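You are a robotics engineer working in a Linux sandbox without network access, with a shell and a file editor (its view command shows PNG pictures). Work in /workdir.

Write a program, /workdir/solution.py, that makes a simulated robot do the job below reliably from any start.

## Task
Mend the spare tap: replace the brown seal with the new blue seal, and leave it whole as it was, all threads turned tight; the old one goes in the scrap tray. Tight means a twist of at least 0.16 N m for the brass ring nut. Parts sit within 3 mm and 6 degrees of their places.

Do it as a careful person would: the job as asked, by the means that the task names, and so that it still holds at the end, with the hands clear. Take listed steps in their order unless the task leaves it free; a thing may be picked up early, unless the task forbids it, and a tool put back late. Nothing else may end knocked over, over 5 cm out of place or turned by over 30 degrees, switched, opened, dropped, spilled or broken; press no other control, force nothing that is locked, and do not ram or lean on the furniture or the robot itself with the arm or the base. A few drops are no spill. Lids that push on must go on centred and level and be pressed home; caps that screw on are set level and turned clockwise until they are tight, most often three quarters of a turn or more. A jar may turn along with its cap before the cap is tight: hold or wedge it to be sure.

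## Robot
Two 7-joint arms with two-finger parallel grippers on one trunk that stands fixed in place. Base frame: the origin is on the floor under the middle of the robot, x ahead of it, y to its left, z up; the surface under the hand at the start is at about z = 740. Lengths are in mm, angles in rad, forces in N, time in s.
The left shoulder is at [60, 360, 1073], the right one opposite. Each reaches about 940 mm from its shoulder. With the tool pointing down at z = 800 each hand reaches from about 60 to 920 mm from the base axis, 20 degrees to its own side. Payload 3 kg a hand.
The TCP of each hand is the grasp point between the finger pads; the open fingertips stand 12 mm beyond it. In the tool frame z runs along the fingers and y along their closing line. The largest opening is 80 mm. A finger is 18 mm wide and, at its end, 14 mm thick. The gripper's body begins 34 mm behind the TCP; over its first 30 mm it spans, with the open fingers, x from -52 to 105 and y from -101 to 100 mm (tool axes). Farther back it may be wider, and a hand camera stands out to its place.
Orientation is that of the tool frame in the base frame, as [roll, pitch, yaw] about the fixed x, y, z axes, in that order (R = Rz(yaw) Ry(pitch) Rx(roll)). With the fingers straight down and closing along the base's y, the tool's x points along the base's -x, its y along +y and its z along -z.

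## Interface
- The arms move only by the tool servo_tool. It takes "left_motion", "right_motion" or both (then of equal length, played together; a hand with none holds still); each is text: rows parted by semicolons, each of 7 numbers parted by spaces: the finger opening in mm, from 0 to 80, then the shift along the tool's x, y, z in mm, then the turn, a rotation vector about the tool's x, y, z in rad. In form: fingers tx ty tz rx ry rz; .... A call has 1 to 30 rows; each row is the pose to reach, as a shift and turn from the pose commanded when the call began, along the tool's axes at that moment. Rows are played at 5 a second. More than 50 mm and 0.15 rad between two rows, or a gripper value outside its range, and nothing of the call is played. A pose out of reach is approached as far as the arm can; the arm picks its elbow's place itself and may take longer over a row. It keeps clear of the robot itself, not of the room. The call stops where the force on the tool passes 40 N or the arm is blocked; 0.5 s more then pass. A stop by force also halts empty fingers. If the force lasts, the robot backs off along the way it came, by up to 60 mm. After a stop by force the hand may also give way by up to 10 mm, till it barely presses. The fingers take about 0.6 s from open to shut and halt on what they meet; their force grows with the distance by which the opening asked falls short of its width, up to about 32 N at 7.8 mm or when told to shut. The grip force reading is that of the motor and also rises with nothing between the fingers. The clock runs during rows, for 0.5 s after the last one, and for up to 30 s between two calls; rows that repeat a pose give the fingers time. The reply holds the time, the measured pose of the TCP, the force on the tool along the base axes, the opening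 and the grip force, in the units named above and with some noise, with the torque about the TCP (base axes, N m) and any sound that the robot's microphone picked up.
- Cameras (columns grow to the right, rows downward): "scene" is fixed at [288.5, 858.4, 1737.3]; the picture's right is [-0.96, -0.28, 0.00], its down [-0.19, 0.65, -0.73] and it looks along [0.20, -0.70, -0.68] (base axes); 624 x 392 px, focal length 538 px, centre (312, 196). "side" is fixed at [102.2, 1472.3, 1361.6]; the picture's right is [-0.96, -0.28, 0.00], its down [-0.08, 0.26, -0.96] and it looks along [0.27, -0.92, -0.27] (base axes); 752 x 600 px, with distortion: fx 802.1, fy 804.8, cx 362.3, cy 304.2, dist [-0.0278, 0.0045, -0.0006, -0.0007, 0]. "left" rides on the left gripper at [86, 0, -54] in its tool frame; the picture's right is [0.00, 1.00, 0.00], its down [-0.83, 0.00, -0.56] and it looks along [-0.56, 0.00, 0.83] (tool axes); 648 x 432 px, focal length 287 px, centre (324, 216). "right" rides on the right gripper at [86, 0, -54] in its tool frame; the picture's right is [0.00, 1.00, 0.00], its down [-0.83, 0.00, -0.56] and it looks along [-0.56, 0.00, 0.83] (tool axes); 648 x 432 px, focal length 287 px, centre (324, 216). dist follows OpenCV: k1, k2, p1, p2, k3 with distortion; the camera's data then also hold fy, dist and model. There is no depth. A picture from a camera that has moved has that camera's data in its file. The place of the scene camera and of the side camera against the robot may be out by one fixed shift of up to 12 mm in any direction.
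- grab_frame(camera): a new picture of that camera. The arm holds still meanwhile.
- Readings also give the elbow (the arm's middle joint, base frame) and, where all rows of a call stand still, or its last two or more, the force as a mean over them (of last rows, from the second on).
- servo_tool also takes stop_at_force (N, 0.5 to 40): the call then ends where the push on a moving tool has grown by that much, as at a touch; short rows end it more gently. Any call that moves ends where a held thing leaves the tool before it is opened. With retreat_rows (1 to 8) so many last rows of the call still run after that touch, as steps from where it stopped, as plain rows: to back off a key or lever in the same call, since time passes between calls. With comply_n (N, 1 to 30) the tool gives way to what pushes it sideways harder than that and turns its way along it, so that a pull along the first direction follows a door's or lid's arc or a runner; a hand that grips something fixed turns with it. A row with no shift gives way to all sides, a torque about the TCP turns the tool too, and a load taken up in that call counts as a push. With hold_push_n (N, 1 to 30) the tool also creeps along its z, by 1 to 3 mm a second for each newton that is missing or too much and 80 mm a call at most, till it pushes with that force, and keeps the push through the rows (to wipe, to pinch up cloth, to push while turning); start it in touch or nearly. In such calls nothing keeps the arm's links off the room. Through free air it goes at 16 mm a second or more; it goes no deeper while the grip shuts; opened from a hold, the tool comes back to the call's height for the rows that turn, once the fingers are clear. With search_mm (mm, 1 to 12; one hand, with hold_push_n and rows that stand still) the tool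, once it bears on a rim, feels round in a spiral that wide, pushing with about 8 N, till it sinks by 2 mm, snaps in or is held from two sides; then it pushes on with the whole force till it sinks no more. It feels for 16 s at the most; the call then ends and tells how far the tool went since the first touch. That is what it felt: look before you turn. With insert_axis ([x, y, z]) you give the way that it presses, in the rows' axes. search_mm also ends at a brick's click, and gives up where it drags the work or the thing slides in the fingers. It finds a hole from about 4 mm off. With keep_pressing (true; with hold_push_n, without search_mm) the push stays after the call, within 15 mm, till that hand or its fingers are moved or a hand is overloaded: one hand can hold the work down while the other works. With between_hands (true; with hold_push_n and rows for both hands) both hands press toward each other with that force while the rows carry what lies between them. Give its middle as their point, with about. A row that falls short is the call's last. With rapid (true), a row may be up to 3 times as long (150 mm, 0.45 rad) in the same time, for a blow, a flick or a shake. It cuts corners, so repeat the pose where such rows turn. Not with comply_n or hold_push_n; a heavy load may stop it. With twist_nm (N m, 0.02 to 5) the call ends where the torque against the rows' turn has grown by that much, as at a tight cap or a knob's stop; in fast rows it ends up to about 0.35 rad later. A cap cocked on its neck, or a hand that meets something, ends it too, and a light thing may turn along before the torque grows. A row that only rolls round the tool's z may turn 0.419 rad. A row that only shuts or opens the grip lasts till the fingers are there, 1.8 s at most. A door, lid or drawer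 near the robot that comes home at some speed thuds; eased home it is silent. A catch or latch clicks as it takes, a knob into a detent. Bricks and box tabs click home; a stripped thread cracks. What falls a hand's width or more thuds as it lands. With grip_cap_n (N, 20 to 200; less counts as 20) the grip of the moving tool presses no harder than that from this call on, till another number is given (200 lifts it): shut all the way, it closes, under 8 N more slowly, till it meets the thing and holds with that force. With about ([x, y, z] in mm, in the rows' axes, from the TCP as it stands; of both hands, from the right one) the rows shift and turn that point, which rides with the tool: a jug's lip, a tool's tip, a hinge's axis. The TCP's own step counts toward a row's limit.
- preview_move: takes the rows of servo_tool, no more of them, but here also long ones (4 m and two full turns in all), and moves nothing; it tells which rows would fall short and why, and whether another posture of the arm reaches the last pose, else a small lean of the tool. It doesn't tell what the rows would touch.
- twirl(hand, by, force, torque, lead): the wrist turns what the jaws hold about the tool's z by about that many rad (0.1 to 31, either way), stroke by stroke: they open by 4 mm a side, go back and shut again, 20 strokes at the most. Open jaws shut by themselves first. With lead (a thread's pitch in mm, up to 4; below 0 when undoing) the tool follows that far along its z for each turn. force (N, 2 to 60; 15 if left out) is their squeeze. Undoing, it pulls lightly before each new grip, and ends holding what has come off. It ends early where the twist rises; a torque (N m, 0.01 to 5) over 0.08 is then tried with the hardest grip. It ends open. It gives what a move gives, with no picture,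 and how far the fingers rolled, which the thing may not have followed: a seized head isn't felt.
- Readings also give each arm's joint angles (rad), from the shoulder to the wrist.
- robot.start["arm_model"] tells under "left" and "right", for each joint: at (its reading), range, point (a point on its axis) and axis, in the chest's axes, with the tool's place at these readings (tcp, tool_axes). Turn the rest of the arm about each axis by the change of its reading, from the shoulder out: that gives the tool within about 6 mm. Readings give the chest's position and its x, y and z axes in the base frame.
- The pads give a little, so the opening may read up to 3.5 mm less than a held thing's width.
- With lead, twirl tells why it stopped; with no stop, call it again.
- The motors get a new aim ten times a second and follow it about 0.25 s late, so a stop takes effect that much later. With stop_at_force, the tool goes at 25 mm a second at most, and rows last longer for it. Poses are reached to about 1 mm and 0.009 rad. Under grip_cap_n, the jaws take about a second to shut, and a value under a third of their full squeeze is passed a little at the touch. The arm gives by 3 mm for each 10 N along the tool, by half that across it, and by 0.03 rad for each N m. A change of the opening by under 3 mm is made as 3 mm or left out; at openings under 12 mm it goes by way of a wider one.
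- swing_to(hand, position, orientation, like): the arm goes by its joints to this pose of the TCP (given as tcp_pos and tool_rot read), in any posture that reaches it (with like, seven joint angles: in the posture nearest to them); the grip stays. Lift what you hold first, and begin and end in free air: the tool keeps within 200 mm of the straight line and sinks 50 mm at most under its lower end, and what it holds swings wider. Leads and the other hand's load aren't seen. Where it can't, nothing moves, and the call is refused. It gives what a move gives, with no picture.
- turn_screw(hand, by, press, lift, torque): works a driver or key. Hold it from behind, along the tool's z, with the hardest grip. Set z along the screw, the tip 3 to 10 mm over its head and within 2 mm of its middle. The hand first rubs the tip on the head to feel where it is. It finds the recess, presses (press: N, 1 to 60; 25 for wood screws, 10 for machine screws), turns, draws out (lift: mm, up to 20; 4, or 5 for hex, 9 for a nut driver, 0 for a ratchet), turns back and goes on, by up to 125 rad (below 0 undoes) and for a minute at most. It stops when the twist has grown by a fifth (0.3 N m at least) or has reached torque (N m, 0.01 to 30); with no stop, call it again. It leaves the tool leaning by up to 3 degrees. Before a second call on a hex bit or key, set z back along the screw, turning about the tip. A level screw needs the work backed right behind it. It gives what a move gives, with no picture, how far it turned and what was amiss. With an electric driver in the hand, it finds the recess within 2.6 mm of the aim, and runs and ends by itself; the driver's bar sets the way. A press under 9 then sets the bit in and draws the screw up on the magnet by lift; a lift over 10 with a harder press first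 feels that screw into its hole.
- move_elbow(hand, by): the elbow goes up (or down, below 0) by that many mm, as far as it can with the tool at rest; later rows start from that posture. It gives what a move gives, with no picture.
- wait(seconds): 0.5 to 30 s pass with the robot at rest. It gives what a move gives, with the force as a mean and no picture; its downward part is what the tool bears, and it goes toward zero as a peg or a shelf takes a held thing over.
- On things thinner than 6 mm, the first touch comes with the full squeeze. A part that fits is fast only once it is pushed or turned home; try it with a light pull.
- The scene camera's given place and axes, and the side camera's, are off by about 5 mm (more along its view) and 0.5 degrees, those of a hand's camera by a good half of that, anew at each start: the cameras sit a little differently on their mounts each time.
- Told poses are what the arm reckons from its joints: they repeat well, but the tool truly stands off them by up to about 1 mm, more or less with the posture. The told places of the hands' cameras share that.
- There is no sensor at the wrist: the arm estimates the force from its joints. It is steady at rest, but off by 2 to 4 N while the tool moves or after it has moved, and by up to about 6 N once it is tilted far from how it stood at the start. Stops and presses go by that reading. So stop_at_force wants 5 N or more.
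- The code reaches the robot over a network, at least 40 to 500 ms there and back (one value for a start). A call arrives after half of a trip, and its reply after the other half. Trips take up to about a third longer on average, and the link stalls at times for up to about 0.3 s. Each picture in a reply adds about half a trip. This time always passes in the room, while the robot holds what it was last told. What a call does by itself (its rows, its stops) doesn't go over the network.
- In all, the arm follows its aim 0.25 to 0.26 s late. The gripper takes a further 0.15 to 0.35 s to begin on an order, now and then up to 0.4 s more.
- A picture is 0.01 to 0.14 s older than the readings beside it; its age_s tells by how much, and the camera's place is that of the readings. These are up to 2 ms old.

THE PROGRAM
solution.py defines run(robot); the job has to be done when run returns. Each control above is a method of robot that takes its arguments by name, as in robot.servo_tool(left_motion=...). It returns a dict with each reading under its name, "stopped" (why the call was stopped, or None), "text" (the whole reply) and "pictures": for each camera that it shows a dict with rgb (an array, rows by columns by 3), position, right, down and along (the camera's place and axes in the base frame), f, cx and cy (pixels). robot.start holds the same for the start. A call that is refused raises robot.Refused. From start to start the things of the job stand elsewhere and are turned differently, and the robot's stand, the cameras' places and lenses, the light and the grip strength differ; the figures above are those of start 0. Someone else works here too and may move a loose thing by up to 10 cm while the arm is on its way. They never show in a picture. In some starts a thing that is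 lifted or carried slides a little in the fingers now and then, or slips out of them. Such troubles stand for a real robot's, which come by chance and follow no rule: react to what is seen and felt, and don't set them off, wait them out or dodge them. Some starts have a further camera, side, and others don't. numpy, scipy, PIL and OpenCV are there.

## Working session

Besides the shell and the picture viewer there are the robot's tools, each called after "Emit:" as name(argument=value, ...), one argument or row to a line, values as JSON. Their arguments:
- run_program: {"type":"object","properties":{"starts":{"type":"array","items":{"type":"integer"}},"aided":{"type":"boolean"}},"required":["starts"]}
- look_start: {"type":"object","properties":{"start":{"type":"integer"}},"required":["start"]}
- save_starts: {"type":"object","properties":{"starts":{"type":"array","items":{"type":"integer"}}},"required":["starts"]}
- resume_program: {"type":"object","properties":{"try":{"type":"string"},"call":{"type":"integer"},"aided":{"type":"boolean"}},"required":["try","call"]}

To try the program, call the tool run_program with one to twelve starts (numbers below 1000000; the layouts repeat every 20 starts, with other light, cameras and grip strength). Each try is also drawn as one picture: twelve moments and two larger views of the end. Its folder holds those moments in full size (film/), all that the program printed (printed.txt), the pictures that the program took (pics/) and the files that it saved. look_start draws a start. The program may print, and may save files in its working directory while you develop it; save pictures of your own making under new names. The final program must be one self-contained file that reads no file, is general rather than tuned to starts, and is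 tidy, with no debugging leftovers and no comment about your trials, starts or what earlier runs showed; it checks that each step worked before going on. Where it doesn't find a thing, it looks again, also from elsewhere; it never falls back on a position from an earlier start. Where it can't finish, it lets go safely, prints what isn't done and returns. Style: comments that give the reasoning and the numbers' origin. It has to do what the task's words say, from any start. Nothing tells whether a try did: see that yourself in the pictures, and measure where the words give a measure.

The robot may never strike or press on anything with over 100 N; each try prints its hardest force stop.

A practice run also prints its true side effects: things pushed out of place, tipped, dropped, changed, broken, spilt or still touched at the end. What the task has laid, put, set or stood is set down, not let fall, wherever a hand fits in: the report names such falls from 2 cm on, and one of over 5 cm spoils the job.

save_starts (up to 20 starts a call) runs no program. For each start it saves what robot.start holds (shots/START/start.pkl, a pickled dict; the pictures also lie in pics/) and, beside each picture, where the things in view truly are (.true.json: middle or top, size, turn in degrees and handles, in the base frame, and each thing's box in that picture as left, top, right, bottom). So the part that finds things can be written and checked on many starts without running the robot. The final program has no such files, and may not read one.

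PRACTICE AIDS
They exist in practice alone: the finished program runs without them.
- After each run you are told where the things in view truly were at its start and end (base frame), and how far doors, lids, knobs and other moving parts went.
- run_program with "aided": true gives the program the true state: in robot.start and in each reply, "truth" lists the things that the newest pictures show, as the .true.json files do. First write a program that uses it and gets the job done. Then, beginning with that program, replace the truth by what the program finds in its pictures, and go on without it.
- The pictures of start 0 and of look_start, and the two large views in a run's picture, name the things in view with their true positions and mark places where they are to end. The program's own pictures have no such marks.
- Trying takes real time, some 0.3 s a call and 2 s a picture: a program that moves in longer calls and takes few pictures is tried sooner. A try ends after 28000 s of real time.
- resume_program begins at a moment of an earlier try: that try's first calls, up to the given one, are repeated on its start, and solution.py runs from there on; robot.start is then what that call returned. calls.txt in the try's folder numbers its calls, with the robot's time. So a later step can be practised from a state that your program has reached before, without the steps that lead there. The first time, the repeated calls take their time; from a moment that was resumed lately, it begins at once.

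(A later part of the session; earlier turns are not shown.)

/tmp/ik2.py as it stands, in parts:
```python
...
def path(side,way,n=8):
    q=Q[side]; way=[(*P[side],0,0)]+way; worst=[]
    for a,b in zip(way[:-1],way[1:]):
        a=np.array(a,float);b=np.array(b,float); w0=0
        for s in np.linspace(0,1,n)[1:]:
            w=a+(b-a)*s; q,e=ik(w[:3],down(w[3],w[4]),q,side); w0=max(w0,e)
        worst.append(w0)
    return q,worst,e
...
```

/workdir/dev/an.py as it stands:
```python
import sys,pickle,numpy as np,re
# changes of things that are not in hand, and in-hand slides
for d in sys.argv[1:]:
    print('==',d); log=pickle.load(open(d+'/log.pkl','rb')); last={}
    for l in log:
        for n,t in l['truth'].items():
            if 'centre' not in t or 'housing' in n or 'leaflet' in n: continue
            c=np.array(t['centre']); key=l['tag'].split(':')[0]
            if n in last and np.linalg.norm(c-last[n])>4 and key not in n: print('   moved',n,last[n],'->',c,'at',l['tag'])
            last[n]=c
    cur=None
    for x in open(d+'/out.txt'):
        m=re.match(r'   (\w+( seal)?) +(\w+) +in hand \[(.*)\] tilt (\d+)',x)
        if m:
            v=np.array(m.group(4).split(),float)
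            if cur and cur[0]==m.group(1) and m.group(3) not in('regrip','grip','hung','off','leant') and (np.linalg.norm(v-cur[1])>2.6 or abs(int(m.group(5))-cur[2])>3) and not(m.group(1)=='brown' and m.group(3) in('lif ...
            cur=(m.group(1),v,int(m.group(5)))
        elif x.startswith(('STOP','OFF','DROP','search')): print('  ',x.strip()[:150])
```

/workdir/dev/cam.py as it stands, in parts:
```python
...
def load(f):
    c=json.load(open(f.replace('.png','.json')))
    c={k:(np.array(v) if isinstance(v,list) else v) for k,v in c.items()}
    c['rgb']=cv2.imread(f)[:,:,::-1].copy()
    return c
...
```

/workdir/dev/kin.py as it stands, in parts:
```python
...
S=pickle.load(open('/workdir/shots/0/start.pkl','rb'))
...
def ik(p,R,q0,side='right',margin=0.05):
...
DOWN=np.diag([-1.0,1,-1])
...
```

Emit:
run_program(
  starts=[7,9,10,11,12,13,14,15],
  aided=true,
)

```text
start 7: the program ran to its end; ended at 408 s after 212 calls; force stops 0; side effects: mt spout is still touched; picture: runs/041_start7/film.png
truly, at the start (base frame, mm): foot gasket middle [685.0, -100.0, 777.0], turned -90.0 degrees; foot flange middle [685.0, -100.0, 785.0], turned -90.0 degrees; blue seal middle [633.0, 113.0, 756.0], turned -83.0 degrees; swivel spout middle [621.0, -55.0, 839.0], turned 145.0 degrees; slip ring middle [685.0, -99.0, 840.0], turned -90.0 degrees; dome cover middle [685.0, -100.0, 856.0], turned -90.0 degrees; chrome handle middle [685.0, -137.0, 887.0], turned -90.0 degrees; brown seal middle [685.0, -100.0, 795.0], turned -90.0 degrees; scrap top [755.0, 110.0, 744.0], turned -90.0 degrees; ring rest middle [625.0, 183.0, 746.0], turned -83.0 degrees
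truly, at the end (base frame, mm): foot gasket middle [685.0, -100.0, 777.0], turned -90.0 degrees; foot flange middle [685.0, -100.0, 785.0], turned -90.0 degrees; blue seal middle [685.0, -100.0, 795.0], turned -77.0 degrees; swivel spout middle [624.0, -49.0, 874.0], turned 121.0 degrees; slip ring middle [534.0, -199.0, 744.0], turned -65.0 degrees; valve cartridge middle [685.0, -100.0, 853.0], turned -90.0 degrees; dome cover middle [535.0, -343.0, 752.0], turned -90.0 degrees; chrome handle middle [535.0, -457.0, 758.0], turned -90.0 degrees; brown seal middle [753.0, 113.0, 748.0], turned -87.0 degrees; scrap top [754.0, 110.0, 744.0], turned -90.0 degrees; scrap tray middle [754.0, 110.0, 751.0], turned -90.0 degrees; ring rest middle [625.0, 183.0, 746.0], turned -83.0 degrees; leaflet middle [925.0, -95.0, 873.0], turned -91.0 degrees; clear housing middle [565.0, 480.0, 804.0], turned -90.0 degrees; clear housing middle [665.0, 480.0, 804.0], turned -90.0 degrees; blue knob middle [575.0, 390.0, 753.0], turned -90.0 degrees
82   0.03  -3.21] F [ 1.3  0.3 -2.4] gap 0.0 20.5 stopped in row 13 (right hand): the held thing left the tool; the commanded pose is now th 
DROPPED

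start 9: the program ran to its end; ended at 247 s after 109 calls; force stops 0; side effects: none; picture: runs/041_start9/film.png
truly, at the start (base frame, mm): foot gasket middle [685.0, -100.0, 777.0], turned -90.0 degrees; foot flange middle [685.0, -100.0, 785.0], turned -90.0 degrees; blue seal middle [546.0, -15.0, 756.0], turned -97.0 degrees; swivel spout middle [621.0, -55.0, 839.0], turned 145.0 degrees; slip ring middle [685.0, -100.0, 840.0], turned -90.0 degrees; dome cover middle [685.0, -100.0, 856.0], turned -90.0 degrees; chrome handle middle [685.0, -137.0, 887.0], turned -90.0 degrees; brown seal middle [685.0, -100.0, 795.0], turned -90.0 degrees; scrap top [755.0, 110.0, 744.0], turned -90.0 degrees; ring rest middle [555.0, 54.0, 746.0], turned -97.0 degrees; clear housing middle [565.0, 480.0, 804.0], turned -90.0 degrees; blue knob middle [575.0, 390.0, 753.0], turned -90.0 degrees; swan neck spout middle [675.0, 379.0, 810.0], turned -90.0 degrees
truly, at the end (base frame, mm): foot gasket middle [685.0, -100.0, 777.0], turned -90.0 degrees; foot flange middle [685.0, -100.0, 785.0], turned -90.0 degrees; blue seal middle [546.0, -15.0, 756.0], turned -97.0 degrees; swivel spout middle [619.0, -56.0, 851.0], turned 146.0 degrees; slip ring middle [536.0, -200.0, 744.0], turned -84.0 degrees; valve cartridge middle [685.0, -100.0, 853.0], turned -90.0 degrees; brass ring nut middle [536.0, -269.0, 748.0], turned -102.0 degrees; dome cover middle [536.0, -345.0, 752.0], turned -90.0 degrees; chrome handle middle [535.0, -457.0, 758.0], turned -90.0 degrees; brown seal middle [685.0, -100.0, 795.0], turned -90.0 degrees; scrap top [755.0, 110.0, 744.0], turned -90.0 degrees; ring rest middle [555.0, 54.0, 746.0], turned -97.0 degrees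; scrap tray middle [755.0, 110.0, 751.0], turned -90.0 degrees; leaflet middle [925.0, -21.0, 873.0], turned -88.0 degrees; clear housing middle [565.0, 480.0, 804.0], turned -90.0 degrees; blue knob middle [575.0, 390.0, 753.0], turned -90.0 degrees
31  -0.09  -2.58] F [ 2.2 -2.1 -0.1] gap 0.0 28.7 stopped in row 8 (right hand): the held thing left the tool; the commanded pose is now the 
DROPPED

start 10: the program ran to its end; ended at 660 s after 285 calls; force stops 1, the hardest at 40 N; side effects: none; picture: runs/041_start10/film.png
truly, at the start (base frame, mm): foot gasket middle [735.0, -50.0, 777.0], turned -90.0 degrees; foot flange middle [735.0, -50.0, 785.0], turned -90.0 degrees; blue seal middle [536.0, 96.0, 756.0], turned -87.0 degrees; swivel spout middle [671.0, -5.0, 839.0], turned 145.0 degrees; slip ring middle [735.0, -49.0, 840.0], turned -90.0 degrees; dome cover middle [735.0, -50.0, 856.0], turned -90.0 degrees; chrome handle middle [735.0, -87.0, 887.0], turned -90.0 degrees; brown seal middle [735.0, -50.0, 795.0], turned -90.0 degrees; scrap top [805.0, 160.0, 744.0], turned -90.0 degrees; ring rest middle [531.0, 166.0, 746.0], turned -87.0 degrees
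truly, at the end (base frame, mm): foot gasket middle [735.0, -50.0, 777.0], turned -90.0 degrees; foot flange middle [735.0, -50.0, 785.0], turned -90.0 degrees; blue seal middle [735.0, -49.0, 795.0], turned -80.0 degrees; swivel spout middle [672.0, -4.0, 839.0], turned 144.0 degrees; slip ring middle [734.0, -50.0, 839.0], turned -126.0 degrees; dome cover middle [735.0, -50.0, 856.0], turned -91.0 degrees; chrome handle middle [735.0, -87.0, 887.0], turned -90.0 degrees; brown seal middle [801.0, 157.0, 748.0], turned -85.0 degrees; scrap top [802.0, 160.0, 744.0], turned -89.0 degrees; leaflet middle [968.0, -84.0, 873.0], turned -90.0 degrees; scrap tray middle [802.0, 160.0, 751.0], turned -89.0 degrees; clear housing middle [615.0, 530.0, 804.0], turned -90.0 degrees; ring rest middle [530.0, 166.0, 746.0], turned -88.0 degrees; blue knob middle [625.0, 440.0, 753.0], turned -90.0 degrees; clear housing middle [715.0, 530.0, 804.0], turned -90.0 degrees; swan neck spout middle [725.0, 430.0, 810.0], turned -90.0 degrees
22 -0.02  0.11] F [-4.8 -4.  24.7] gap 37.6 45.0  ['heard: snap', 'stops so far: 1, the hardest at 40 N']
   done handle [  0. -37. 887.] -90.0 0
END

start 11: the program ran to its end; ended at 356 s after 150 calls; force stops 1, the hardest at 44 N; side effects: mt worn was dropped, not set down; picture: runs/041_start11/film.png
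truly, at the start (base frame, mm): foot gasket middle [735.0, -200.0, 777.0], turned -90.0 degrees; foot flange middle [735.0, -200.0, 785.0], turned -90.0 degrees; blue seal middle [547.0, -148.0, 756.0], turned -93.0 degrees; swivel spout middle [671.0, -155.0, 839.0], turned 145.0 degrees; slip ring middle [735.0, -199.0, 840.0], turned -90.0 degrees; dome cover middle [735.0, -200.0, 856.0], turned -90.0 degrees; chrome handle middle [735.0, -237.0, 887.0], turned -90.0 degrees; brown seal middle [735.0, -200.0, 795.0], turned -90.0 degrees; scrap top [805.0, 10.0, 744.0], turned -90.0 degrees; swan neck spout middle [725.0, 280.0, 810.0], turned -90.0 degrees; blue knob middle [625.0, 290.0, 753.0], turned -90.0 degrees; clear housing middle [615.0, 380.0, 804.0], turned -90.0 degrees; clear housing middle [715.0, 380.0, 804.0], turned -90.0 degrees; ring rest middle [551.0, -78.0, 746.0], turned -93.0 degrees; scrap tray middle [805.0, 10.0, 751.0], turned -90.0 degrees; clear housing middle [815.0, 380.0, 804.0], turned -90.0 degrees
truly, at the end (base frame, mm): foot gasket middle [735.0, -200.0, 777.0], turned -90.0 degrees; foot flange middle [735.0, -200.0, 785.0], turned -87.0 degrees; blue seal middle [547.0, -148.0, 756.0], turned -93.0 degrees; swivel spout middle [741.0, -407.0, 791.0], turned -160.0 degrees; slip ring middle [585.0, -300.0, 744.0], turned -77.0 degrees; valve cartridge middle [735.0, -200.0, 853.0], turned -89.0 degrees; brass ring nut middle [585.0, -371.0, 748.0], turned -20.0 degrees; dome cover middle [585.0, -445.0, 752.0], turned -90.0 degrees; chrome handle middle [585.0, -558.0, 758.0], turned -90.0 degrees; brown seal middle [625.0, -166.0, 758.0], turned -123.0 degrees; scrap top [805.0, 10.0, 744.0], turned -90.0 degrees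; leaflet middle [974.0, -191.0, 873.0], turned -91.0 degrees; ring rest middle [551.0, -78.0, 746.0], turned -93.0 degrees; scrap tray middle [805.0, 10.0, 751.0], turned -90.0 degrees
ed in row 3 (left hand): the held thing left the tool; the commanded pose is now the  ['heard: thud', 'stops so far: 1, the hardest at 44 N']
DROPPED

start 12: the program ran to its end; ended at 293 s after 110 calls; force stops 4, the hardest at 48 N; side effects: none; picture: runs/041_start12/film.png
truly, at the start (base frame, mm): foot gasket middle [685.0, -100.0, 777.0], turned -90.0 degrees; foot flange middle [685.0, -100.0, 785.0], turned -90.0 degrees; blue seal middle [541.0, 82.0, 756.0], turned -100.0 degrees; swivel spout middle [621.0, -55.0, 839.0], turned 145.0 degrees; slip ring middle [685.0, -100.0, 840.0], turned -90.0 degrees; dome cover middle [685.0, -100.0, 856.0], turned -90.0 degrees; chrome handle middle [685.0, -137.0, 887.0], turned -90.0 degrees; brown seal middle [685.0, -100.0, 795.0], turned -90.0 degrees; scrap top [755.0, 110.0, 744.0], turned -90.0 degrees; ring rest middle [553.0, 151.0, 746.0], turned -100.0 degrees
truly, at the end (base frame, mm): foot gasket middle [685.0, -100.0, 777.0], turned -90.0 degrees; foot flange middle [685.0, -100.0, 785.0], turned -90.0 degrees; blue seal middle [541.0, 82.0, 756.0], turned -100.0 degrees; swivel spout middle [620.0, -55.0, 838.0], turned 145.0 degrees; slip ring middle [685.0, -100.0, 840.0], turned -56.0 degrees; valve cartridge middle [685.0, -100.0, 853.0], turned -90.0 degrees; brass ring nut middle [685.0, -100.0, 857.0], turned -154.0 degrees; dome cover middle [535.0, -345.0, 752.0], turned -90.0 degrees; chrome handle middle [535.0, -458.0, 758.0], turned -90.0 degrees; brown seal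 middle [685.0, -100.0, 795.0], turned -90.0 degrees; scrap top [755.0, 110.0, 744.0], turned -90.0 degrees; scrap tray middle [755.0, 110.0, 751.0], turned -90.0 degrees; ring rest middle [553.0, 151.0, 746.0], turned -100.0 degrees; leaflet middle [929.0, -100.0, 873.0], turned -90.0 degrees; clear housing middle [565.0, 480.0, 804.0], turned -90.0 degrees; blue knob middle [575.0, 390.0, 753.0], turned -90.0 degrees
 0.0 28.0 stopped in row 9 (right hand): the held thing left the tool; the commanded pose is now the ['stops so far: 4, the hardest at 48 N']
DROPPED

start 13: the program ran to its end; ended at 69 s after 48 calls; force stops 0; side effects: mt cartridge is still touched; mt dome is still touched; picture: runs/041_start13/film.png
truly, at the start (base frame, mm): foot gasket middle [685.0, -100.0, 777.0], turned -90.0 degrees; foot flange middle [685.0, -100.0, 785.0], turned -90.0 degrees; blue seal middle [630.0, 127.0, 756.0], turned -103.0 degrees; swivel spout middle [621.0, -55.0, 839.0], turned 145.0 degrees; slip ring middle [685.0, -100.0, 840.0], turned -90.0 degrees; dome cover middle [685.0, -100.0, 856.0], turned -90.0 degrees; chrome handle middle [685.0, -137.0, 887.0], turned -90.0 degrees; brown seal middle [685.0, -100.0, 795.0], turned -90.0 degrees; scrap top [755.0, 110.0, 744.0], turned -90.0 degrees; swan neck spout middle [675.0, 379.0, 810.0], turned -90.0 degrees; ring rest middle [645.0, 196.0, 746.0], turned -103.0 degrees; clear housing middle [665.0, 480.0, 804.0], turned -90.0 degrees; blue knob middle [575.0, 390.0, 753.0], turned -90.0 degrees; clear housing middle [565.0, 480.0, 804.0], turned -90.0 degrees; scrap tray middle [755.0, 110.0, 751.0], turned -90.0 degrees; clear housing middle [765.0, 480.0, 804.0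], turned -90.0 degrees
truly, at the end (base frame, mm): foot gasket middle [685.0, -100.0, 777.0], turned -90.0 degrees; foot flange middle [685.0, -100.0, 785.0], turned -90.0 degrees; blue seal middle [630.0, 127.0, 756.0], turned -103.0 degrees; swivel spout middle [620.0, -55.0, 839.0], turned 145.0 degrees; slip ring middle [685.0, -100.0, 839.0], turned -90.0 degrees; valve cartridge middle [685.0, -100.0, 853.0], turned -90.0 degrees; dome cover middle [685.0, -100.0, 857.0], turned -86.0 degrees; chrome handle middle [534.0, -456.0, 758.0], turned -90.0 degrees; brown seal middle [685.0, -100.0, 795.0], turned -90.0 degrees; scrap top [755.0, 110.0, 744.0], turned -90.0 degrees; leaflet middle [922.0, -87.0, 873.0], turned -90.0 degrees; scrap tray middle [755.0, 110.0, 751.0], turned -90.0 degrees; ring rest middle [645.0, 196.0, 746.0], turned -103.0 degrees; clear housing middle [565.0, 480.0, 804.0], turned -90.0 degrees; blue knob middle [575.0, 390.0, 753.0], turned -90.0 degrees; clear housing middle [665.0, 480.0, 804.0], turned -90.0 degrees
0.1  -0.09  0.17] F [ 2.1 -3.9  1.8] gap 8.0 35.7 stopped in row 5 (right hand): the held thing left the tool; the commanded pose is now the 
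DROPPED

start 14: the program ran to its end; ended at 838 s after 287 calls; force stops 4, the hardest at 54 N; side effects: mt dome is still touched; picture: runs/041_start14/film.png
truly, at the start (base frame, mm): foot gasket middle [685.0, -100.0, 777.0], turned -90.0 degrees; foot flange middle [685.0, -100.0, 785.0], turned -90.0 degrees; blue seal middle [531.0, -57.0, 756.0], turned -83.0 degrees; swivel spout middle [621.0, -55.0, 839.0], turned 145.0 degrees; slip ring middle [685.0, -100.0, 840.0], turned -90.0 degrees; dome cover middle [685.0, -100.0, 856.0], turned -90.0 degrees; chrome handle middle [685.0, -137.0, 887.0], turned -90.0 degrees; brown seal middle [685.0, -100.0, 795.0], turned -90.0 degrees; scrap top [755.0, 110.0, 744.0], turned -90.0 degrees; ring rest middle [522.0, 12.0, 746.0], turned -83.0 degrees; scrap tray middle [755.0, 110.0, 751.0], turned -90.0 degrees; swan neck spout middle [675.0, 379.0, 810.0], turned -90.0 degrees; blue knob middle [575.0, 390.0, 753.0], turned -90.0 degrees; clear housing middle [565.0, 480.0, 804.0], turned -90.0 degrees; clear housing middle [665.0, 480.0, 804.0], turned -90.0 degrees
truly, at the end (base frame, mm): foot gasket middle [685.0, -100.0, 777.0], turned -92.0 degrees; foot flange middle [685.0, -99.0, 785.0], turned -94.0 degrees; blue seal middle [685.0, -100.0, 803.0], turned -91.0 degrees; swivel spout middle [631.0, -43.0, 848.0], turned 133.0 degrees; slip ring middle [685.0, -100.0, 847.0], turned -95.0 degrees; valve cartridge middle [685.0, -99.0, 853.0], turned -78.0 degrees; brass ring nut middle [685.0, -99.0, 859.0], turned 28.0 degrees; dome cover middle [685.0, -99.0, 863.0], turned -92.0 degrees; chrome handle middle [535.0, -457.0, 758.0], turned -90.0 degrees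; brown seal middle [685.0, -99.0, 795.0], turned -70.0 degrees; scrap top [755.0, 110.0, 744.0], turned -90.0 degrees; ring rest middle [522.0, 12.0, 746.0], turned -83.0 degrees; leaflet middle [923.0, -105.0, 873.0], turned -91.0 degrees; scrap tray middle [755.0, 110.0, 751.0], turned -90.0 degrees; clear housing middle [565.0, 480.0, 804.0], turned -90.0 degrees; clear housing middle [665.0, 480.0, 804.0], turned -90.0 degrees
t touch: [1.4, 0.3, 0.1]', 'stops so far: 4, the hardest at 54 N']
   dome    seat     in hand [-0.08  0.5   3.8 ] tilt 0 yaw -92.0 gap 56.4 34.5
END

start 15: the program ran to its end; ended at 273 s after 150 calls; force stops 2, the hardest at 49 N; side effects: none; picture: runs/041_start15/film.png
truly, at the start (base frame, mm): foot gasket middle [685.0, -100.0, 777.0], turned -90.0 degrees; foot flange middle [685.0, -100.0, 785.0], turned -90.0 degrees; blue seal middle [483.0, -70.0, 756.0], turned -110.0 degrees; swivel spout middle [621.0, -55.0, 839.0], turned 145.0 degrees; slip ring middle [685.0, -99.0, 840.0], turned -90.0 degrees; dome cover middle [685.0, -100.0, 856.0], turned -90.0 degrees; chrome handle middle [685.0, -137.0, 887.0], turned -90.0 degrees; brown seal middle [685.0, -100.0, 795.0], turned -90.0 degrees; scrap top [755.0, 110.0, 744.0], turned -90.0 degrees; swan neck spout middle [675.0, 380.0, 810.0], turned -90.0 degrees; clear housing middle [565.0, 480.0, 804.0], turned -90.0 degrees; clear housing middle [665.0, 480.0, 804.0], turned -90.0 degrees; blue knob middle [575.0, 390.0, 753.0], turned -90.0 degrees; scrap tray middle [755.0, 110.0, 751.0], turned -90.0 degrees; clear housing middle [765.0, 480.0, 804.0], turned -90.0 degrees
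truly, at the end (base frame, mm): foot gasket middle [685.0, -100.0, 777.0], turned -90.0 degrees; foot flange middle [685.0, -100.0, 785.0], turned -90.0 degrees; blue seal middle [483.0, -70.0, 756.0], turned -110.0 degrees; swivel spout middle [691.0, -307.0, 791.0], turned -160.0 degrees; slip ring middle [535.0, -199.0, 744.0], turned -86.0 degrees; valve cartridge middle [685.0, -99.0, 853.0], turned -87.0 degrees; brass ring nut middle [535.0, -271.0, 748.0], turned -102.0 degrees; dome cover middle [535.0, -345.0, 752.0], turned -90.0 degrees; chrome handle middle [534.0, -457.0, 758.0], turned -90.0 degrees; brown seal middle [674.0, -97.0, 853.0], turned 41.0 degrees; scrap top [755.0, 110.0, 744.0], turned -90.0 degrees; scrap tray middle [755.0, 110.0, 751.0], turned -90.0 degrees; leaflet middle [929.0, -100.0, 873.0], turned -90.0 degrees; ring rest middle [507.0, -4.0, 746.0], turned -110.0 degrees; swan neck spout middle [675.0, 380.0, 810.0], turned -90.0 degrees; blue knob middle [575.0, 390.0, 753.0], turned -90.0 degrees
 0.0 29.0 stopped in row 4 (left hand): the held thing left the tool; the commanded pose is now the  ['stops so far: 2, the hardest at 49 N']
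DROPPED
```

```bash
cd /workdir; python3 dev/an.py runs/041_*
```

```text
== runs/041_start10
   OFF [-2.61 -0.93 -1.2 ] t=323 [731.1 -46.1 875.8] [104.91  -0.05  59.82] F [ 0.1  0.  -1.8] gap 49.2 44.8
   STOP         t=370 [537.1  96.1 764.6] [-90.39  -0.21  -0.29] F [ 1.4 -0.5 -1.1] gap 22.8 44.8 stopped in row 1 (right hand): the force on the tool pa
   slide ('blue seal', array([1. , 0.2, 9.1]), 2) blue seal round    in hand [ 4.3 -0.3 10. ] tilt 0 yaw -79.0 gap 48.8 44.8
   search       t=390 [734.4 -53.3 848.6] [-89.99   0.21  -0.29] F [ 2.  -0.5  1.8] gap 48.8 45.1 stopped in row 5 (right hand): it sank and bears again,
   search       t=624 [735.4 -49.2 859.8] [89.07  0.02  0.23] F [-0.4 -0.4  1.3] gap 56.1 44.8 stopped in row 5 (right hand): it sank and bears again, or
== runs/041_start11
   moved brown seal [ 731. -193.  852.] -> [ 589. -123.  799.] at drop
   moved brown seal [ 589. -123.  799.] -> [ 607. -124.  765.] at drop
   moved brown seal [ 607. -124.  765.] -> [ 628. -146.  764.] at drop
   OFF [-2.29 -1.96 -0.7 ] t=351 [ 730.9 -195.2  844.3] [104.55   0.16  60.22] F [ 0.7 -4.2 -4.4] gap 44.8 43.7
   OFF [ -2.58  -0.41 -17.3 ] t=353 [ 731.  -195.1  844.7] [104.39   0.6   59.31] F [  6.4  -5.  -30.4] gap 44.6 43.3
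   STOP         t=354 [ 730.9 -195.   845.9] [104.46   0.67  59.02] F [ 4.  -3.  -5.7] gap 44.3 42.4 stopped in row 3 (left hand): the force on the tool 
   STOP         t=355 [ 730.  -195.   925.4] [104.46   0.66  59.19] F [ 0.8 -0.7 -2.9] gap 0.0 32.6 stopped in row 3 (left hand): the held thing left the
   DROPPED
== runs/041_start12
   slide ('nut', array([-33.83,   0.41,   9.7 ]), 0) nut     lifted   in hand [ 0.4  0.1 57.8] tilt 0 yaw -156.0 gap 0.0 8.3
   slide ('nut', array([ 0.4,  0.1, 57.8]), 0) nut     carried  in hand [-170.68 -150.1   -88.8 ] tilt 0 yaw -156.0 gap 0.0 8.5
   OFF [-0.1 -1.4 -9.4] t=272 [ 684.9 -101.4  861.6] [89.81  0.32  0.29] F [  4.    0.4 -16.9] gap 49.4 34.7
   STOP         t=273 [ 684.8 -101.5  861.9] [89.81  0.38  0.34] F [ 6.4  1.4 -6.7] gap 49.4 34.8 stopped in row 3 (right hand): the force on the tool pa
   slide ('slip', array([-1. , -0.1, 11.2]), 2) slip    lifted   in hand [-1.5 -0.2 21.9] tilt 2 yaw -56.0 gap 49.4 34.8
   STOP         t=274 [ 684.9 -101.5  862.1] [89.81  0.72  0.52] F [ 4.1  0.8 -5.5] gap 49.4 34.7 stopped in row 2 (right hand): the force on the tool pa
   STOP         t=275 [ 684.9 -104.2  864.8] [89.59  0.02  0.23] F [ 5.2  1.8 -5.8] gap 49.4 34.3 stopped in row 2 (right hand): the force on the tool pa
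   STOP         t=276 [ 684.9 -102.4  856.2] [89.7  -0.21 -0.11] F [-3.1 -0.4 -0.6] gap 49.7 35.0 stopped in row 3 (right hand): the force on the tool pa
   slide ('slip', array([-1.5, -0.2, 21.9]), 2) slip    carried  in hand [-2.4  -0.09 16.2 ] tilt 2 yaw -56.0 gap 49.7 35.0
   STOP         t=292 [634.6 -65.8 884.8] [146.03   0.03  -2.41] F [-0.2 -0.5  1.3] gap 0.0 28.0 stopped in row 9 (right hand): the held thing left the t
   DROPPED
== runs/041_start13
   STOP         t=67 [684.9 -99.9 881.7] [90.1  -0.09  0.17] F [ 2.1 -3.9  1.8] gap 8.0 35.7 stopped in row 5 (right hand): the held thing left the tool;
   DROPPED
== runs/041_start14
   moved brown seal [686. -91. 852.] -> [ 685. -100.  838.] at blue seal:searched
   moved brown seal [ 685. -100.  838.] -> [ 685. -100.  795.] at blue seal:searched
   moved swivel spout [626. -49. 848.] -> [629. -45. 847.] at nut:tight
   OFF [2.79 1.27 0.  ] t=288 [686.5 -93.9 877. ] [105.21  -0.19  59.99] F [ 1.3  2.4 -1.1] gap 49.5 34.0
   OFF [3.11 1.24 0.1 ] t=301 [686.3 -92.  845.1] [105.33  -0.19  59.93] F [5.8 4.9 0.6] gap 44.7 34.0
   OFF [  2.32   2.99 -15.8 ] t=303 [685.9 -91.7 846.2] [105.42  -0.26  58.79] F [  9.3   3.8 -27.5] gap 44.1 33.5
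   STOP         t=305 [685.6 -91.6 847.7] [105.4   -0.11  58.33] F [ 8.5  1.4 -3.2] gap 43.8 34.0 stopped in row 4 (left hand): the force on the tool pas
   STOP         t=306 [685.1 -90.9 849.8] [105.57   0.49  57.01] F [ 8.   0.7 -2.4] gap 43.5 34.4 stopped in row 3 (left hand): the force on the tool pas
   STOP         t=307 [684.7 -89.1 850.2] [105.06   0.96  52.72] F [ 2.8  0.9 -0.2] gap 43.2 33.8 stopped in row 3 (left hand): the force on the tool pas
   STOP         t=308 [684.4 -88.2 849.6] [104.38   1.35  53.42] F [0.  2.4 0.3] gap 42.9 34.4 stopped in row 3 (left hand): the force on the tool passed
   OFF [ 2.1  2.4 -1.5] t=318 [ 482.1  382.4 1078.5] [-0.18  1.05 20.23] F [ 1.7  2.9 -1.9] gap 57.9 0.0  ['stops so far: 4, the hardest at 54 N']
   search       t=358 [ 684.6 -103.1  869.5] [-91.47  -0.21   0.92] F [-1.5  0.9  0.2] gap 49.5 33.6 stopped in row 5 (right hand): it sank and bears aga
   search       t=367 [684.9 -97.5 849.4] [-91.36  -0.03   0.92] F [-0.3  0.8  0.7] gap 49.5 34.6 stopped in row 5 (right hand): it sank and bears again,
   search       t=432 [629.6 -66.1 844.7] [148.47  -0.32  -3.44] F [-3.5  1.9  4.2] gap 18.6 33.7  ['the right tool went since the first touch: [-3.6, -2
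   search       t=450 [631.6 -61.2 843.9] [144.29  -0.21  -3.9 ] F [2.1 0.9 2.5] gap 18.6 33.4  ['the right tool went since the first touch: [1.9, 4.9, -
   search       t=468 [631.9 -57.1 843. ] [141.36   0.49  -3.78] F [ 1.6 -3.7  7.2] gap 18.9 33.4  ['the right tool went since the first touch: [0.2, 4.3
   slide ('swivel', array([-15.15,   0.02,  -1.7 ]), 1) swivel  seat     in hand [-10.76   0.79  -3.  ] tilt 2 yaw 142.0 gap 18.9 33.4
   OFF [-2.5  1.3 -4.1] t=472 [629.4 -55.8 935.9] [141.92   0.32  -4.3 ] F [ 0.3  0.1 -0.6] gap 44.7 0.1  ['stops so far: 4, the hardest at 54 N']
   OFF [-2.   1.1 -5.1] t=475 [ 533.  -198.9  934.9] [90.22  0.32 -0.23] F [ 0.6 -0.5  0.3] gap 69.9 0.1  ['stops so far: 4, the hardest at 54 N']
   OFF [-2.   1.8 -4.5] t=476 [ 533.  -198.2  800.5] [90.39  0.49 -0.11] F [ 0.  -0.3  0.4] gap 69.9 0.1  ['stops so far: 4, the hardest at 54 N']
   OFF [-2.2  2.1 -4.2] t=478 [ 532.8 -197.9  765.8] [90.5   0.49 -0.11] F [-0.1  0.4 -0.8] gap 69.9 0.1  ['stops so far: 4, the hardest at 54 N']
   OFF [-2.2  2.1 -0.4] t=486 [682.8 -97.9 934.6] [90.39  0.21 -0.06] F [-0.6  0.8 -0.5] gap 49.8 33.8  ['stops so far: 4, the hardest at 54 N']
   OFF [-2.2  2.6 -0.6] t=487 [682.8 -97.4 914.4] [90.39  0.09 -0.17] F [-0.8  0.8  1.2] gap 49.8 34.4  ['stops so far: 4, the hardest at 54 N']
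   search       t=497 [684.8 -99.1 856.9] [91.19 -0.61 -0.11] F [-1.1 -0.1  2.2] gap 49.8 33.7 stopped in row 5 (right hand): it sank and bears again, or
   search       t=508 [685.1 -98.8 856.4] [91.48 -0.38 -0.11] F [-0.2  0.1  0.9] gap 49.8 34.1 stopped in row 5 (right hand): it sank and bears again, or
   search       t=526 [684.9 -99.2 855.5] [92.39 -0.09 -0.17] F [ 0.3 -2.6  7.6] gap 49.8 33.8  ['the right tool went since the first touch: [-0.8, -0.3,
   OFF [-1.3 -0.6 -2.9] t=531 [683.6 -99.8 937.1] [92.4   0.21 -0.63] F [ 0.3 -0.1 -1.1] gap 69.9 0.0  ['stops so far: 4, the hardest at 54 N']
   search       t=556 [ 684.5 -101.2  867.4] [89.3  -0.72  0.  ] F [-0.2  1.1  1.9] gap 49.2 34.0 stopped in row 5 (right hand): it sank and bears again,
   search       t=567 [ 684.4 -100.8  867. ] [88.1  -0.09 -0.69] F [-0.1 -0.3  0.5] gap 49.2 34.3 stopped in row 5 (right hand): it sank and bears again,
   search       t=574 [ 685.5 -100.2  866.8] [87.41 -0.09 -0.52] F [-1.2  0.3  1.2] gap 49.2 34.1 stopped in row 5 (right hand): it sank and bears again,
   search       t=812 [685.5 -98.9 867.2] [89.7   0.09  0.  ] F [-0.9 -1.1  2.4] gap 56.4 34.4 stopped in row 5 (right hand): it sank and bears again, or
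   search       t=830 [684.6 -99.4 866.7] [87.29 -0.09 -0.29] F [ 2.7 -2.3  6.3] gap 56.4 34.2  ['the right tool went since the first touch: [-1.5, 0.2, 
   search       t=837 [685.5 -99.1 866.8] [87.3   0.21 -0.06] F [-0.7 -1.1  1. ] gap 56.4 34.5 stopped in row 5 (right hand): it sank and bears again, or
== runs/041_start15
   moved brown seal [681. -93. 852.] -> [674. -97. 853.] at drop
   OFF [-2.31 -2.03  0.9 ] t=246 [681.4 -97.2 860.9] [104.84   0.19  59.93] F [ 0.2  1.6 -2.2] gap 62.3 0.1
   slide ('brown', array([ 4.03,  1.2 , 11.4 ]), 1) brown   up       in hand [ 4.06  0.67 12.3 ] tilt 7 yaw -89.0 gap 49.3 40.0
   OFF [ -1.78  -0.21 -16.8 ] t=269 [681.8 -94.9 845.2] [104.65   0.51  59.42] F [ 11.   -1.5 -31.8] gap 43.8 40.3
   STOP         t=270 [680.9 -96.6 847.4] [104.33   0.4   59.19] F [ 2.1 -0.1 -0.4] gap 53.5 0.5 stopped in row 3 (left hand): the force on the tool pass
   STOP         t=272 [680.9 -94.3 846.7] [104.31   0.73  58.91] F [ 3.1  0.4 -2.3] gap 46.2 7.5 stopped in row 2 (left hand): the force on the tool pass
   STOP         t=273 [716.5   7.7 874.2] [104.46   0.51  39.71] F [ 2.1  0.3 -1.1] gap 0.0 29.0 stopped in row 4 (left hand): the held thing left the to
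   DROPPED
== runs/041_start7
   moved swivel spout [620. -54. 914.] -> [624. -49. 874.] at drop
   slide ('nut', array([-0.4,  0.2,  8. ]), 1) nut     carried  in hand [ 0.3  0.4 11.3] tilt 2 yaw -102.0 gap 48.8 31.9
   search       t=252 [ 703.3 -301.   803.1] [198.8    0.21  -2.12] F [ 1.6  0.5 -1.5] gap 18.9 32.0 stopped in row 5 (right hand): it sank and bears aga
   search       t=259 [ 703.2 -300.8  802.8] [198.63   0.21  -1.78] F [ 2.1  0.6 -2.3] gap 18.9 31.9 stopped in row 5 (right hand): it sank and bears aga
   search       t=266 [ 703.3 -301.   802.7] [198.68  -0.09  -1.38] F [ 2.3  1.2 -2.8] gap 18.9 31.6 stopped in row 5 (right hand): it sank and bears aga
   slide ('swivel', array([-15.83,   0.49,   2.  ]), 2) swivel  pegged   in hand [-16.1   -0.16   2.7 ] tilt 6 yaw -161.0 gap 18.9 31.6
   slide ('brown', array([ 5.08,  0.72, 10.2 ]), 1) brown   up       in hand [ 5.48 -0.   10.3 ] tilt 7 yaw -89.0 gap 49.6 31.5
   OFF [-2.1  1.   2.1] t=336 [630.9 114.  767.1] [-89.93  -0.32   0.11] F [-2.  -0.1  3.8] gap 23.3 31.8
   search       t=360 [685.5 -97.8 849.8] [-90.79  -0.21   0.11] F [ 0.4 -0.2  1.1] gap 49.6 31.7 stopped in row 5 (right hand): it sank and bears again,
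   slide ('swivel', array([-16.95,  -0.14, -11.8 ]), 6) swivel  back     in hand [-16.18  -0.33 -11.6 ] tilt 2 yaw 145.0 gap 17.4 32.8
   STOP         t=408 [635.6 -63.3 866.7] [144.82   0.03  -3.21] F [ 1.3  0.3 -2.4] gap 0.0 20.5 stopped in row 13 (right hand): the held thing left the 
   DROPPED
== runs/041_start9
   moved swivel spout [620. -55. 838.] -> [619. -56. 851.] at drop
   slide ('nut', array([ 1.03, -0.01,  6.4 ]), 1) nut     lifted   in hand [-0.5 -0.  10.1] tilt 0 yaw -101.0 gap 48.4 35.8
   STOP         t=246 [633.8 -65.1 881.5] [146.31  -0.09  -2.58] F [ 2.2 -2.1 -0.1] gap 0.0 28.7 stopped in row 8 (right hand): the held thing left the t
   DROPPED
```

```bash
cd /workdir && grep -E "twirl|nut" runs/041_start12/out.txt | cut -c1-250; echo; grep -hE "twirl" runs/04[01]*/out.txt | cut -c14-70,95-250; for s in 11 14 15 7 10; do echo $s; grep -E "brown|at seal" runs/041_start$s/out.txt | cut -c1-100 | head -7; done; tail -5 runs/041_start13/out.txt | cut -c1-150;  tail -5 runs/041_start9/out.txt | cut -c1-150
```

```text
twirl        t=140 [684.9 -99.9 863.1] [240.1    0.32   0.4 ] F [-0.7  0.3  0.3] gap 74.9 0.0  ['fingers rolled: -15.184', 'strokes: 6']
twirl        t=217 [ 691.7 -100.1  867.7] [180.63  -0.09   0.92] F [ 0.1 -0.1  0.6] gap 73.7 0.0  ['fingers rolled: -11.537', 'strokes: 6']
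twirl        t=241 [715.8 -86.  866.7] [203.76   0.49   2.41] F [-0.1 -1.   0.7] gap 0.0 9.2 the grip shut on nothing ['fingers rolled: -1.047', 'strokes: 1']
   nut     off      in hand [-33.83   0.41   9.7 ] tilt 0 yaw -156.0 gap 0.0 8.3
   nut     lifted   in hand [ 0.4  0.1 57.8] tilt 0 yaw -156.0 gap 0.0 8.3
   nut     carried  in hand [-170.68 -150.1   -88.8 ] tilt 0 yaw -156.0 gap 0.0 8.5

t=142 [684.8 -99.7 864.2] [240.28  -0.03   0.17] F [-1.6  ['fingers rolled: -15.184', 'strokes: 6']
t=226 [684.7 -99.8 874.2] [155.31   0.03   0.23] F [ 2.1  it has come off its thread and is still held ['fingers rolled: -11.083', 'strokes: 8']
t=133 [ 684.8 -100.6  864.1] [240.39   0.21   0.11] F [ 0.2  ['fingers rolled: -15.184', 'strokes: 6']
t=166 [ 684.8 -101.   870. ] [240.1   -0.09   0.29] F [ 09.0 it has come off its thread and is still held ['fingers rolled: -6.283', 'strokes: 3']
t=464 [ 685.4 -100.2  860. ] [-39.11   0.03  -0.17] F [-1.1 the twist at the wrist rose to the torque asked for ['fingers rolled: 18.186', 'strokes: 8']
t=141 [734.6 -49.2 864.2] [230.3    0.38   0.29] F [ 0.2  ['fingers rolled: -15.01', 'strokes: 6']
t=175 [734.4 -49.2 870.8] [230.19  -0.21   0.17] F [-0.9  it has come off its thread and is still held ['fingers rolled: -6.283', 'strokes: 3']
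t=152 [ 735.  -200.4  863.6] [230.08   0.09  -0.29] F [ 0.1  ['fingers rolled: -15.01', 'strokes: 6']
t=201 [ 735.5 -200.2  870.2] [230.19   0.09   0.  ] F [-08.3 it has come off its thread and is still held ['fingers rolled: -9.425', 'strokes: 4']
t=153 [735.  -49.4 864.4] [230.19   0.38   0.4 ] F [ 0.4  ['fingers rolled: -15.01', 'strokes: 6']
t=221 [736.4 -50.5 867.6] [144.88   0.09   0.69] F [1.2 0 twist at the wrist rose to the torque asked for ['fingers rolled: -7.802', 'strokes: 6']
t=566 [734.9 -49.6 859. ] [-90.5    0.78  -0.11] F [ 1.1  ['stops so far: 1, the hardest at 40 N', 'fingers rolled: 18.85', 'strokes: 7']
t=591 [735.1 -49.2 859.3] [84.6  -0.09 -0.11] F [ 0.8  1. twist at the wrist rose to the torque asked for ['stops so far: 1, the hardest at 40 N', 'fingers rolled: 0.017', 'strokes: 2']
t=141 [ 735.2 -200.   864.3] [230.31   0.02   0.17] F [-0.0  ['fingers rolled: -15.01', 'strokes: 6']
t=230 [ 734.2 -199.7  866.5] [171.92  -0.09   0.52] F [-0.1  ['fingers rolled: -11.537', 'strokes: 8']
t=250 [ 734.5 -199.7  871.6] [231.96   0.49   0.4 ] F [ 16.4 it has come off its thread and is still held ['fingers rolled: -4.189', 'strokes: 2']
t=140 [684.9 -99.9 863.1] [240.1    0.32   0.4 ] F [-0.7  ['fingers rolled: -15.184', 'strokes: 6']
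t=217 [ 691.7 -100.1  867.7] [180.63  -0.09   0.92] F [ 0.0  ['fingers rolled: -11.537', 'strokes: 6']
t=241 [715.8 -86.  866.7] [203.76   0.49   2.41] F [-0.1 he grip shut on nothing ['fingers rolled: -1.047', 'strokes: 1']
t=141 [ 685.  -100.3  864. ] [241.02   0.66   0.17] F [-0.0  ['fingers rolled: -15.184', 'strokes: 6']
t=197 [ 685.2 -100.1  866. ] [107.01  -0.21   0.97] F [-0.1 it turns too hard, or the strokes slip, at about 0.77 N m ['fingers rolled: -6.528', 'strokes: 5']
t=642 [684.3 -99.7 869. ] [-102.88   -0.32    0.29] F [-0.1  ['stops so far: 4, the hardest at 54 N', 'fingers rolled: 19.024', 'strokes: 7']
t=709 [685.3 -99.1 872.8] [-103.52    0.66    0.8 ] F [ 0.1  ['stops so far: 4, the hardest at 54 N', 'fingers rolled: 15.708', 'strokes: 6']
t=775 [684.3 -99.7 873.6] [-103.81    1.18    0.8 ] F [-0.0  ['stops so far: 4, the hardest at 54 N', 'fingers rolled: 15.708', 'strokes: 6']
t=133 [684.6 -99.4 863.5] [240.39  -0.02   0.23] F [0.4 0fingers rolled: -15.184', 'strokes: 6']
t=166 [684.7 -99.6 869.2] [240.79  -0.09   0.4 ] F [ 0.2  it has come off its thread and is still held ['fingers rolled: -6.283', 'strokes: 3']
t=148 [ 684.9 -100.4  863.8] [240.45   0.21  -0.29] F [ 1.1  ['fingers rolled: -15.184', 'strokes: 6']
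t=181 [ 685.  -100.   869.6] [240.68   0.21   0.11] F [ 19.2 it has come off its thread and is still held ['fingers rolled: -6.283', 'strokes: 3']
t=152 [ 684.6 -100.5  863.3] [240.39  -0.38  -0.23] F [ 1.1  ['fingers rolled: -15.184', 'strokes: 6']
t=186 [ 684.5 -100.9  868.7] [240.27  -0.09  -0.23] F [ 17.1 it has come off its thread and is still held ['fingers rolled: -6.283', 'strokes: 3']
11
at seal      t=333 [ 732.1 -196.2  807.1] [104.56  -0.05  60.1 ] F [-0.5 -1.5 -1.9] gap 62.1 0.0  
   brown   grip     in hand [ 5.29 -0.47 12.2 ] tilt 1 yaw -87.0 gap 49.1 42.7
   brown   up       in hand [ 4.66 -0.02 12.2 ] tilt 1 yaw -87.0 gap 49.1 42.9
   brown   hung     in hand [ 3.49  0.09 19.  ] tilt 44 yaw -94.0 gap 60.1 0.0
   brown   regrip   in hand [ -1.6   -2.59 -10.7 ] tilt 43 yaw -101.0 gap 44.8 43.7
   brown   lifted   in hand [-1.91 -0.6  -6.1 ] tilt 46 yaw -100.0 gap 44.3 42.4
14
at seal      t=282 [685.8 -94.5 806.3] [105.51  -0.36  59.88] F [3.9 3.4 2.3] gap 62.4 0.0  
   brown   grip     in hand [ 4.92  0.19 11.6 ] tilt 0 yaw -90.0 gap 49.5 34.0
   brown   up       in hand [ 5.05  0.86 11.  ] tilt 0 yaw -89.0 gap 49.5 34.0
   brown   hung     in hand [ 3.95  0.35 18.2 ] tilt 46 yaw -89.0 gap 59.4 0.1
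   brown   regrip   in hand [ 0.36  2.48 -9.9 ] tilt 43 yaw -79.0 gap 44.7 34.0
   brown   lifted   in hand [  1.62   3.14 -10.3 ] tilt 40 yaw -77.0 gap 43.8 34.0
   brown   carried  in hand [ 2.1   3.36 -9.8 ] tilt 39 yaw -77.0 gap 43.2 33.8
15
at seal      t=250 [681.6 -97.  806.7] [104.89   0.13  60.1 ] F [ 0.8 -0.3 -2.9] gap 62.3 0.0  
   brown   grip     in hand [ 4.03  1.2  11.4 ] tilt 1 yaw -89.0 gap 49.3 40.4
   brown   up       in hand [ 4.06  0.67 12.3 ] tilt 7 yaw -89.0 gap 49.3 40.0
   brown   hung     in hand [ 3.05  0.2  21.1 ] tilt 39 yaw -95.0 gap 60.2 0.0
   brown   regrip   in hand [ -0.31  -2.36 -10.1 ] tilt 40 yaw -107.0 gap 43.8 40.4
   brown   lifted   in hand [-3.46 -0.99 -4.6 ] tilt 46 yaw -105.0 gap 53.5 0.5
7
at seal      t=287 [682.  -95.6 805.3] [104.78  -0.1   59.7 ] F [-1.9  0.1  2.3] gap 61.8 0.1  
   brown   grip     in hand [ 5.08  0.72 10.2 ] tilt 1 yaw -89.0 gap 49.6 32.2
   brown   up       in hand [ 5.48 -0.   10.3 ] tilt 7 yaw -89.0 gap 49.6 31.5
   brown   hung     in hand [ 3.83  0.39 19.4 ] tilt 43 yaw -97.0 gap 60.3 0.1
   brown   regrip   in hand [-0.88  0.59 -7.8 ] tilt 43 yaw -95.0 gap 50.0 31.3
   brown   lifted   in hand [-0.61  0.36  3.6 ] tilt 42 yaw -91.0 gap 22.9 32.3
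   brown   carried  in hand [-4.19 -0.6   1.6 ] tilt 4 yaw -87.0 gap 22.9 32.1
10
at seal      t=317 [731.8 -45.6 805.6] [104.82   0.1   59.93] F [-0.1  0.6 -1.2] gap 62.0 0.0  
   brown   grip     in hand [ 5.36  0.09 11.  ] tilt 1 yaw -89.0 gap 49.2 44.4
   brown   up       in hand [ 5.22 -0.58  9.8 ] tilt 3 yaw -89.0 gap 49.2 44.8
   brown   hung     in hand [ 3.57 -0.18 18.9 ] tilt 42 yaw -95.0 gap 60.4 0.1
   brown   regrip   in hand [ -1.66  -0.75 -11.8 ] tilt 41 yaw -85.0 gap 49.2 44.9
   brown   lifted   in hand [-1.8   0.15 -3.4 ] tilt 42 yaw -89.0 gap 22.8 44.1
   brown   carried  in hand [ 1.56 -0.42 -3.1 ] tilt 4 yaw -86.0 gap 22.8 44.0
grip         t=64 [ 684.4 -100.   860. ] [90.1   0.03 -0.17] F [ 0.9 -0.7  0.6] gap 56.2 36.0  ['heard: pop']
   dF [ 0.9 -0.6 -1.4]
   dome    grip     in hand [-0.   0.4  4. ] tilt 0 yaw -90.0 gap 56.2 36.0
STOP         t=67 [684.9 -99.9 881.7] [90.1  -0.09  0.17] F [ 2.1 -3.9  1.8] gap 8.0 35.7 stopped in row 5 (right hand): the held thing left the tool;
DROPPED
   parked [  1.   0. 744.] 0
grip         t=242 [633.  -65.4 838.9] [145.79   0.09   0.23] F [-0.9 -3.2  2.6] gap 18.8 36.6  
   swivel  grip     in hand [-16.6   -1.29   0.9 ] tilt 2 yaw 145.0 gap 18.8 36.6
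STOP         t=246 [633.8 -65.1 881.5] [146.31  -0.09  -2.58] F [ 2.2 -2.1 -0.1] gap 0.0 28.7 stopped in row 8 (right hand): the held thing left the t
DROPPED
```

```bash
cd /workdir && python3 - <<'E'
import sys; sys.path.insert(0,'dev')
from kin import *
import json,glob
def att(y,t): return Rot.from_euler('ZXY',[y,0,t],degrees=True).as_matrix()@DOWN
q0=np.array(S['right_joint angles'])
taps=set()
for k in range(20):
    T={}
    for f in glob.glob(f'shots/{k}/pics/*.true.json'):
        for t in json.load(open(f))['things']: T[t['name']]=t
    tap=T['dome cover']['centre'][:2]
    print(k,tap,T['scrap']['top'][:2],T['blue seal']['centre'][:2],end=' | ')
print()
for p in [(805,160),(755,210),(780,130),(730,180),(880,220),(820,280),(630,230)]:
    out=[]
    for y,t in [(-90,0),(-90,20),(-90,30),(-105,30),(-120,30),(-140,20),(-140,30),(220,30),(-105,45)]:
        best=1e9
        for q7 in (0.45-np.radians(y),):
            q=q0.copy(); q[6]=np.clip(q7,-2.8,2.8); q[1]=0.9; q[3]=1.0; q[0]=0.6
            qq,e=ik(np.array([*p,758.]),att(y,t),q); best=min(best,e)
        out.append('%d/%d:%.0f'%(y,t,best))
    print(p,out)
print(S['arm_model']['right']['range'])
E
```

```text
0 [685.0, 0.0] [680.0, 161.0] [459.0, 18.0] | 1 [685.0, -50.0] [755.0, 160.0] [501.0, 71.0] | 2 [685.0, -200.0] [755.0, 10.0] [602.0, -139.0] | 3 [685.0, 0.0] [755.0, 210.0] [459.0, 88.0] | 4 [685.0, -100.0] [755.0, 110.0] [585.0, 22.0] | 5 [685.0, -100.0] [755.0, 110.0] [579.0, -65.0] | 6 [735.0, -50.0] [805.0, 160.0] [618.0, 131.0] | 7 [685.0, -100.0] [755.0, 110.0] [633.0, 113.0] | 8 [735.0, -200.0] [805.0, 10.0] [600.0, 11.0] | 9 [685.0, -100.0] [755.0, 110.0] [546.0, -15.0] | 10 [735.0, -50.0] [805.0, 160.0] [536.0, 96.0] | 11 [735.0, -200.0] [805.0, 10.0] [547.0, -148.0] | 12 [685.0, -100.0] [755.0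, 110.0] [541.0, 82.0] | 13 [685.0, -100.0] [755.0, 110.0] [630.0, 127.0] | 14 [685.0, -100.0] [755.0, 110.0] [531.0, -57.0] | 15 [685.0, -100.0] [755.0, 110.0] [483.0, -70.0] | 16 [685.0, -150.0] [755.0, 60.0] [501.0, -16.0] | 17 [685.0, -100.0] [755.0, 110.0] [493.0, 6.0] | 18 [735.0, -100.0] [805.0, 110.0] [586.0, -41.0] | 19 [685.0, -100.0] [755.0, 110.0] [564.0, -33.0] | 
(805, 160) ['-90/0:94', '-90/20:67', '-90/30:58', '-105/30:46', '-120/30:52', '-140/20:123', '-140/30:90', '220/30:31', '-105/45:32']
(755, 210) ['-90/0:86', '-90/20:56', '-90/30:45', '-105/30:36', '-120/30:52', '-140/20:128', '-140/30:94', '220/30:21', '-105/45:19']
(780, 130) ['-90/0:61', '-90/20:35', '-90/30:25', '-105/30:13', '-120/30:22', '-140/20:100', '-140/30:65', '220/30:0', '-105/45:0']
(730, 180) ['-90/0:54', '-90/20:23', '-90/30:12', '-105/30:2', '-120/30:24', '-140/20:106', '-140/30:70', '220/30:0', '-105/45:0']
(880, 220) ['-90/0:177', '-90/20:153', '-90/30:144', '-105/30:134', '-120/30:135', '-140/20:188', '-140/30:161', '220/30:121', '-105/45:121']
(820, 280) ['-90/0:169', '-90/20:140', '-90/30:130', '-105/30:123', '-120/30:130', '-140/20:190', '-140/30:161', '220/30:110', '-105/45:108']
(630, 230) ['-90/0:29', '-90/20:0', '-90/30:0', '-105/30:0', '-120/30:17', '-140/20:102', '-140/30:64', '220/30:0', '-105/45:0']
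[[-2.86234, 2.86234], [-1.72788, 1.72788], [-2.86234, 2.86234], [0.10472, 3.03687], [-2.86234, 2.86234], [-0.57596, 3.12414], [-3.64774, 2.07694]]
```

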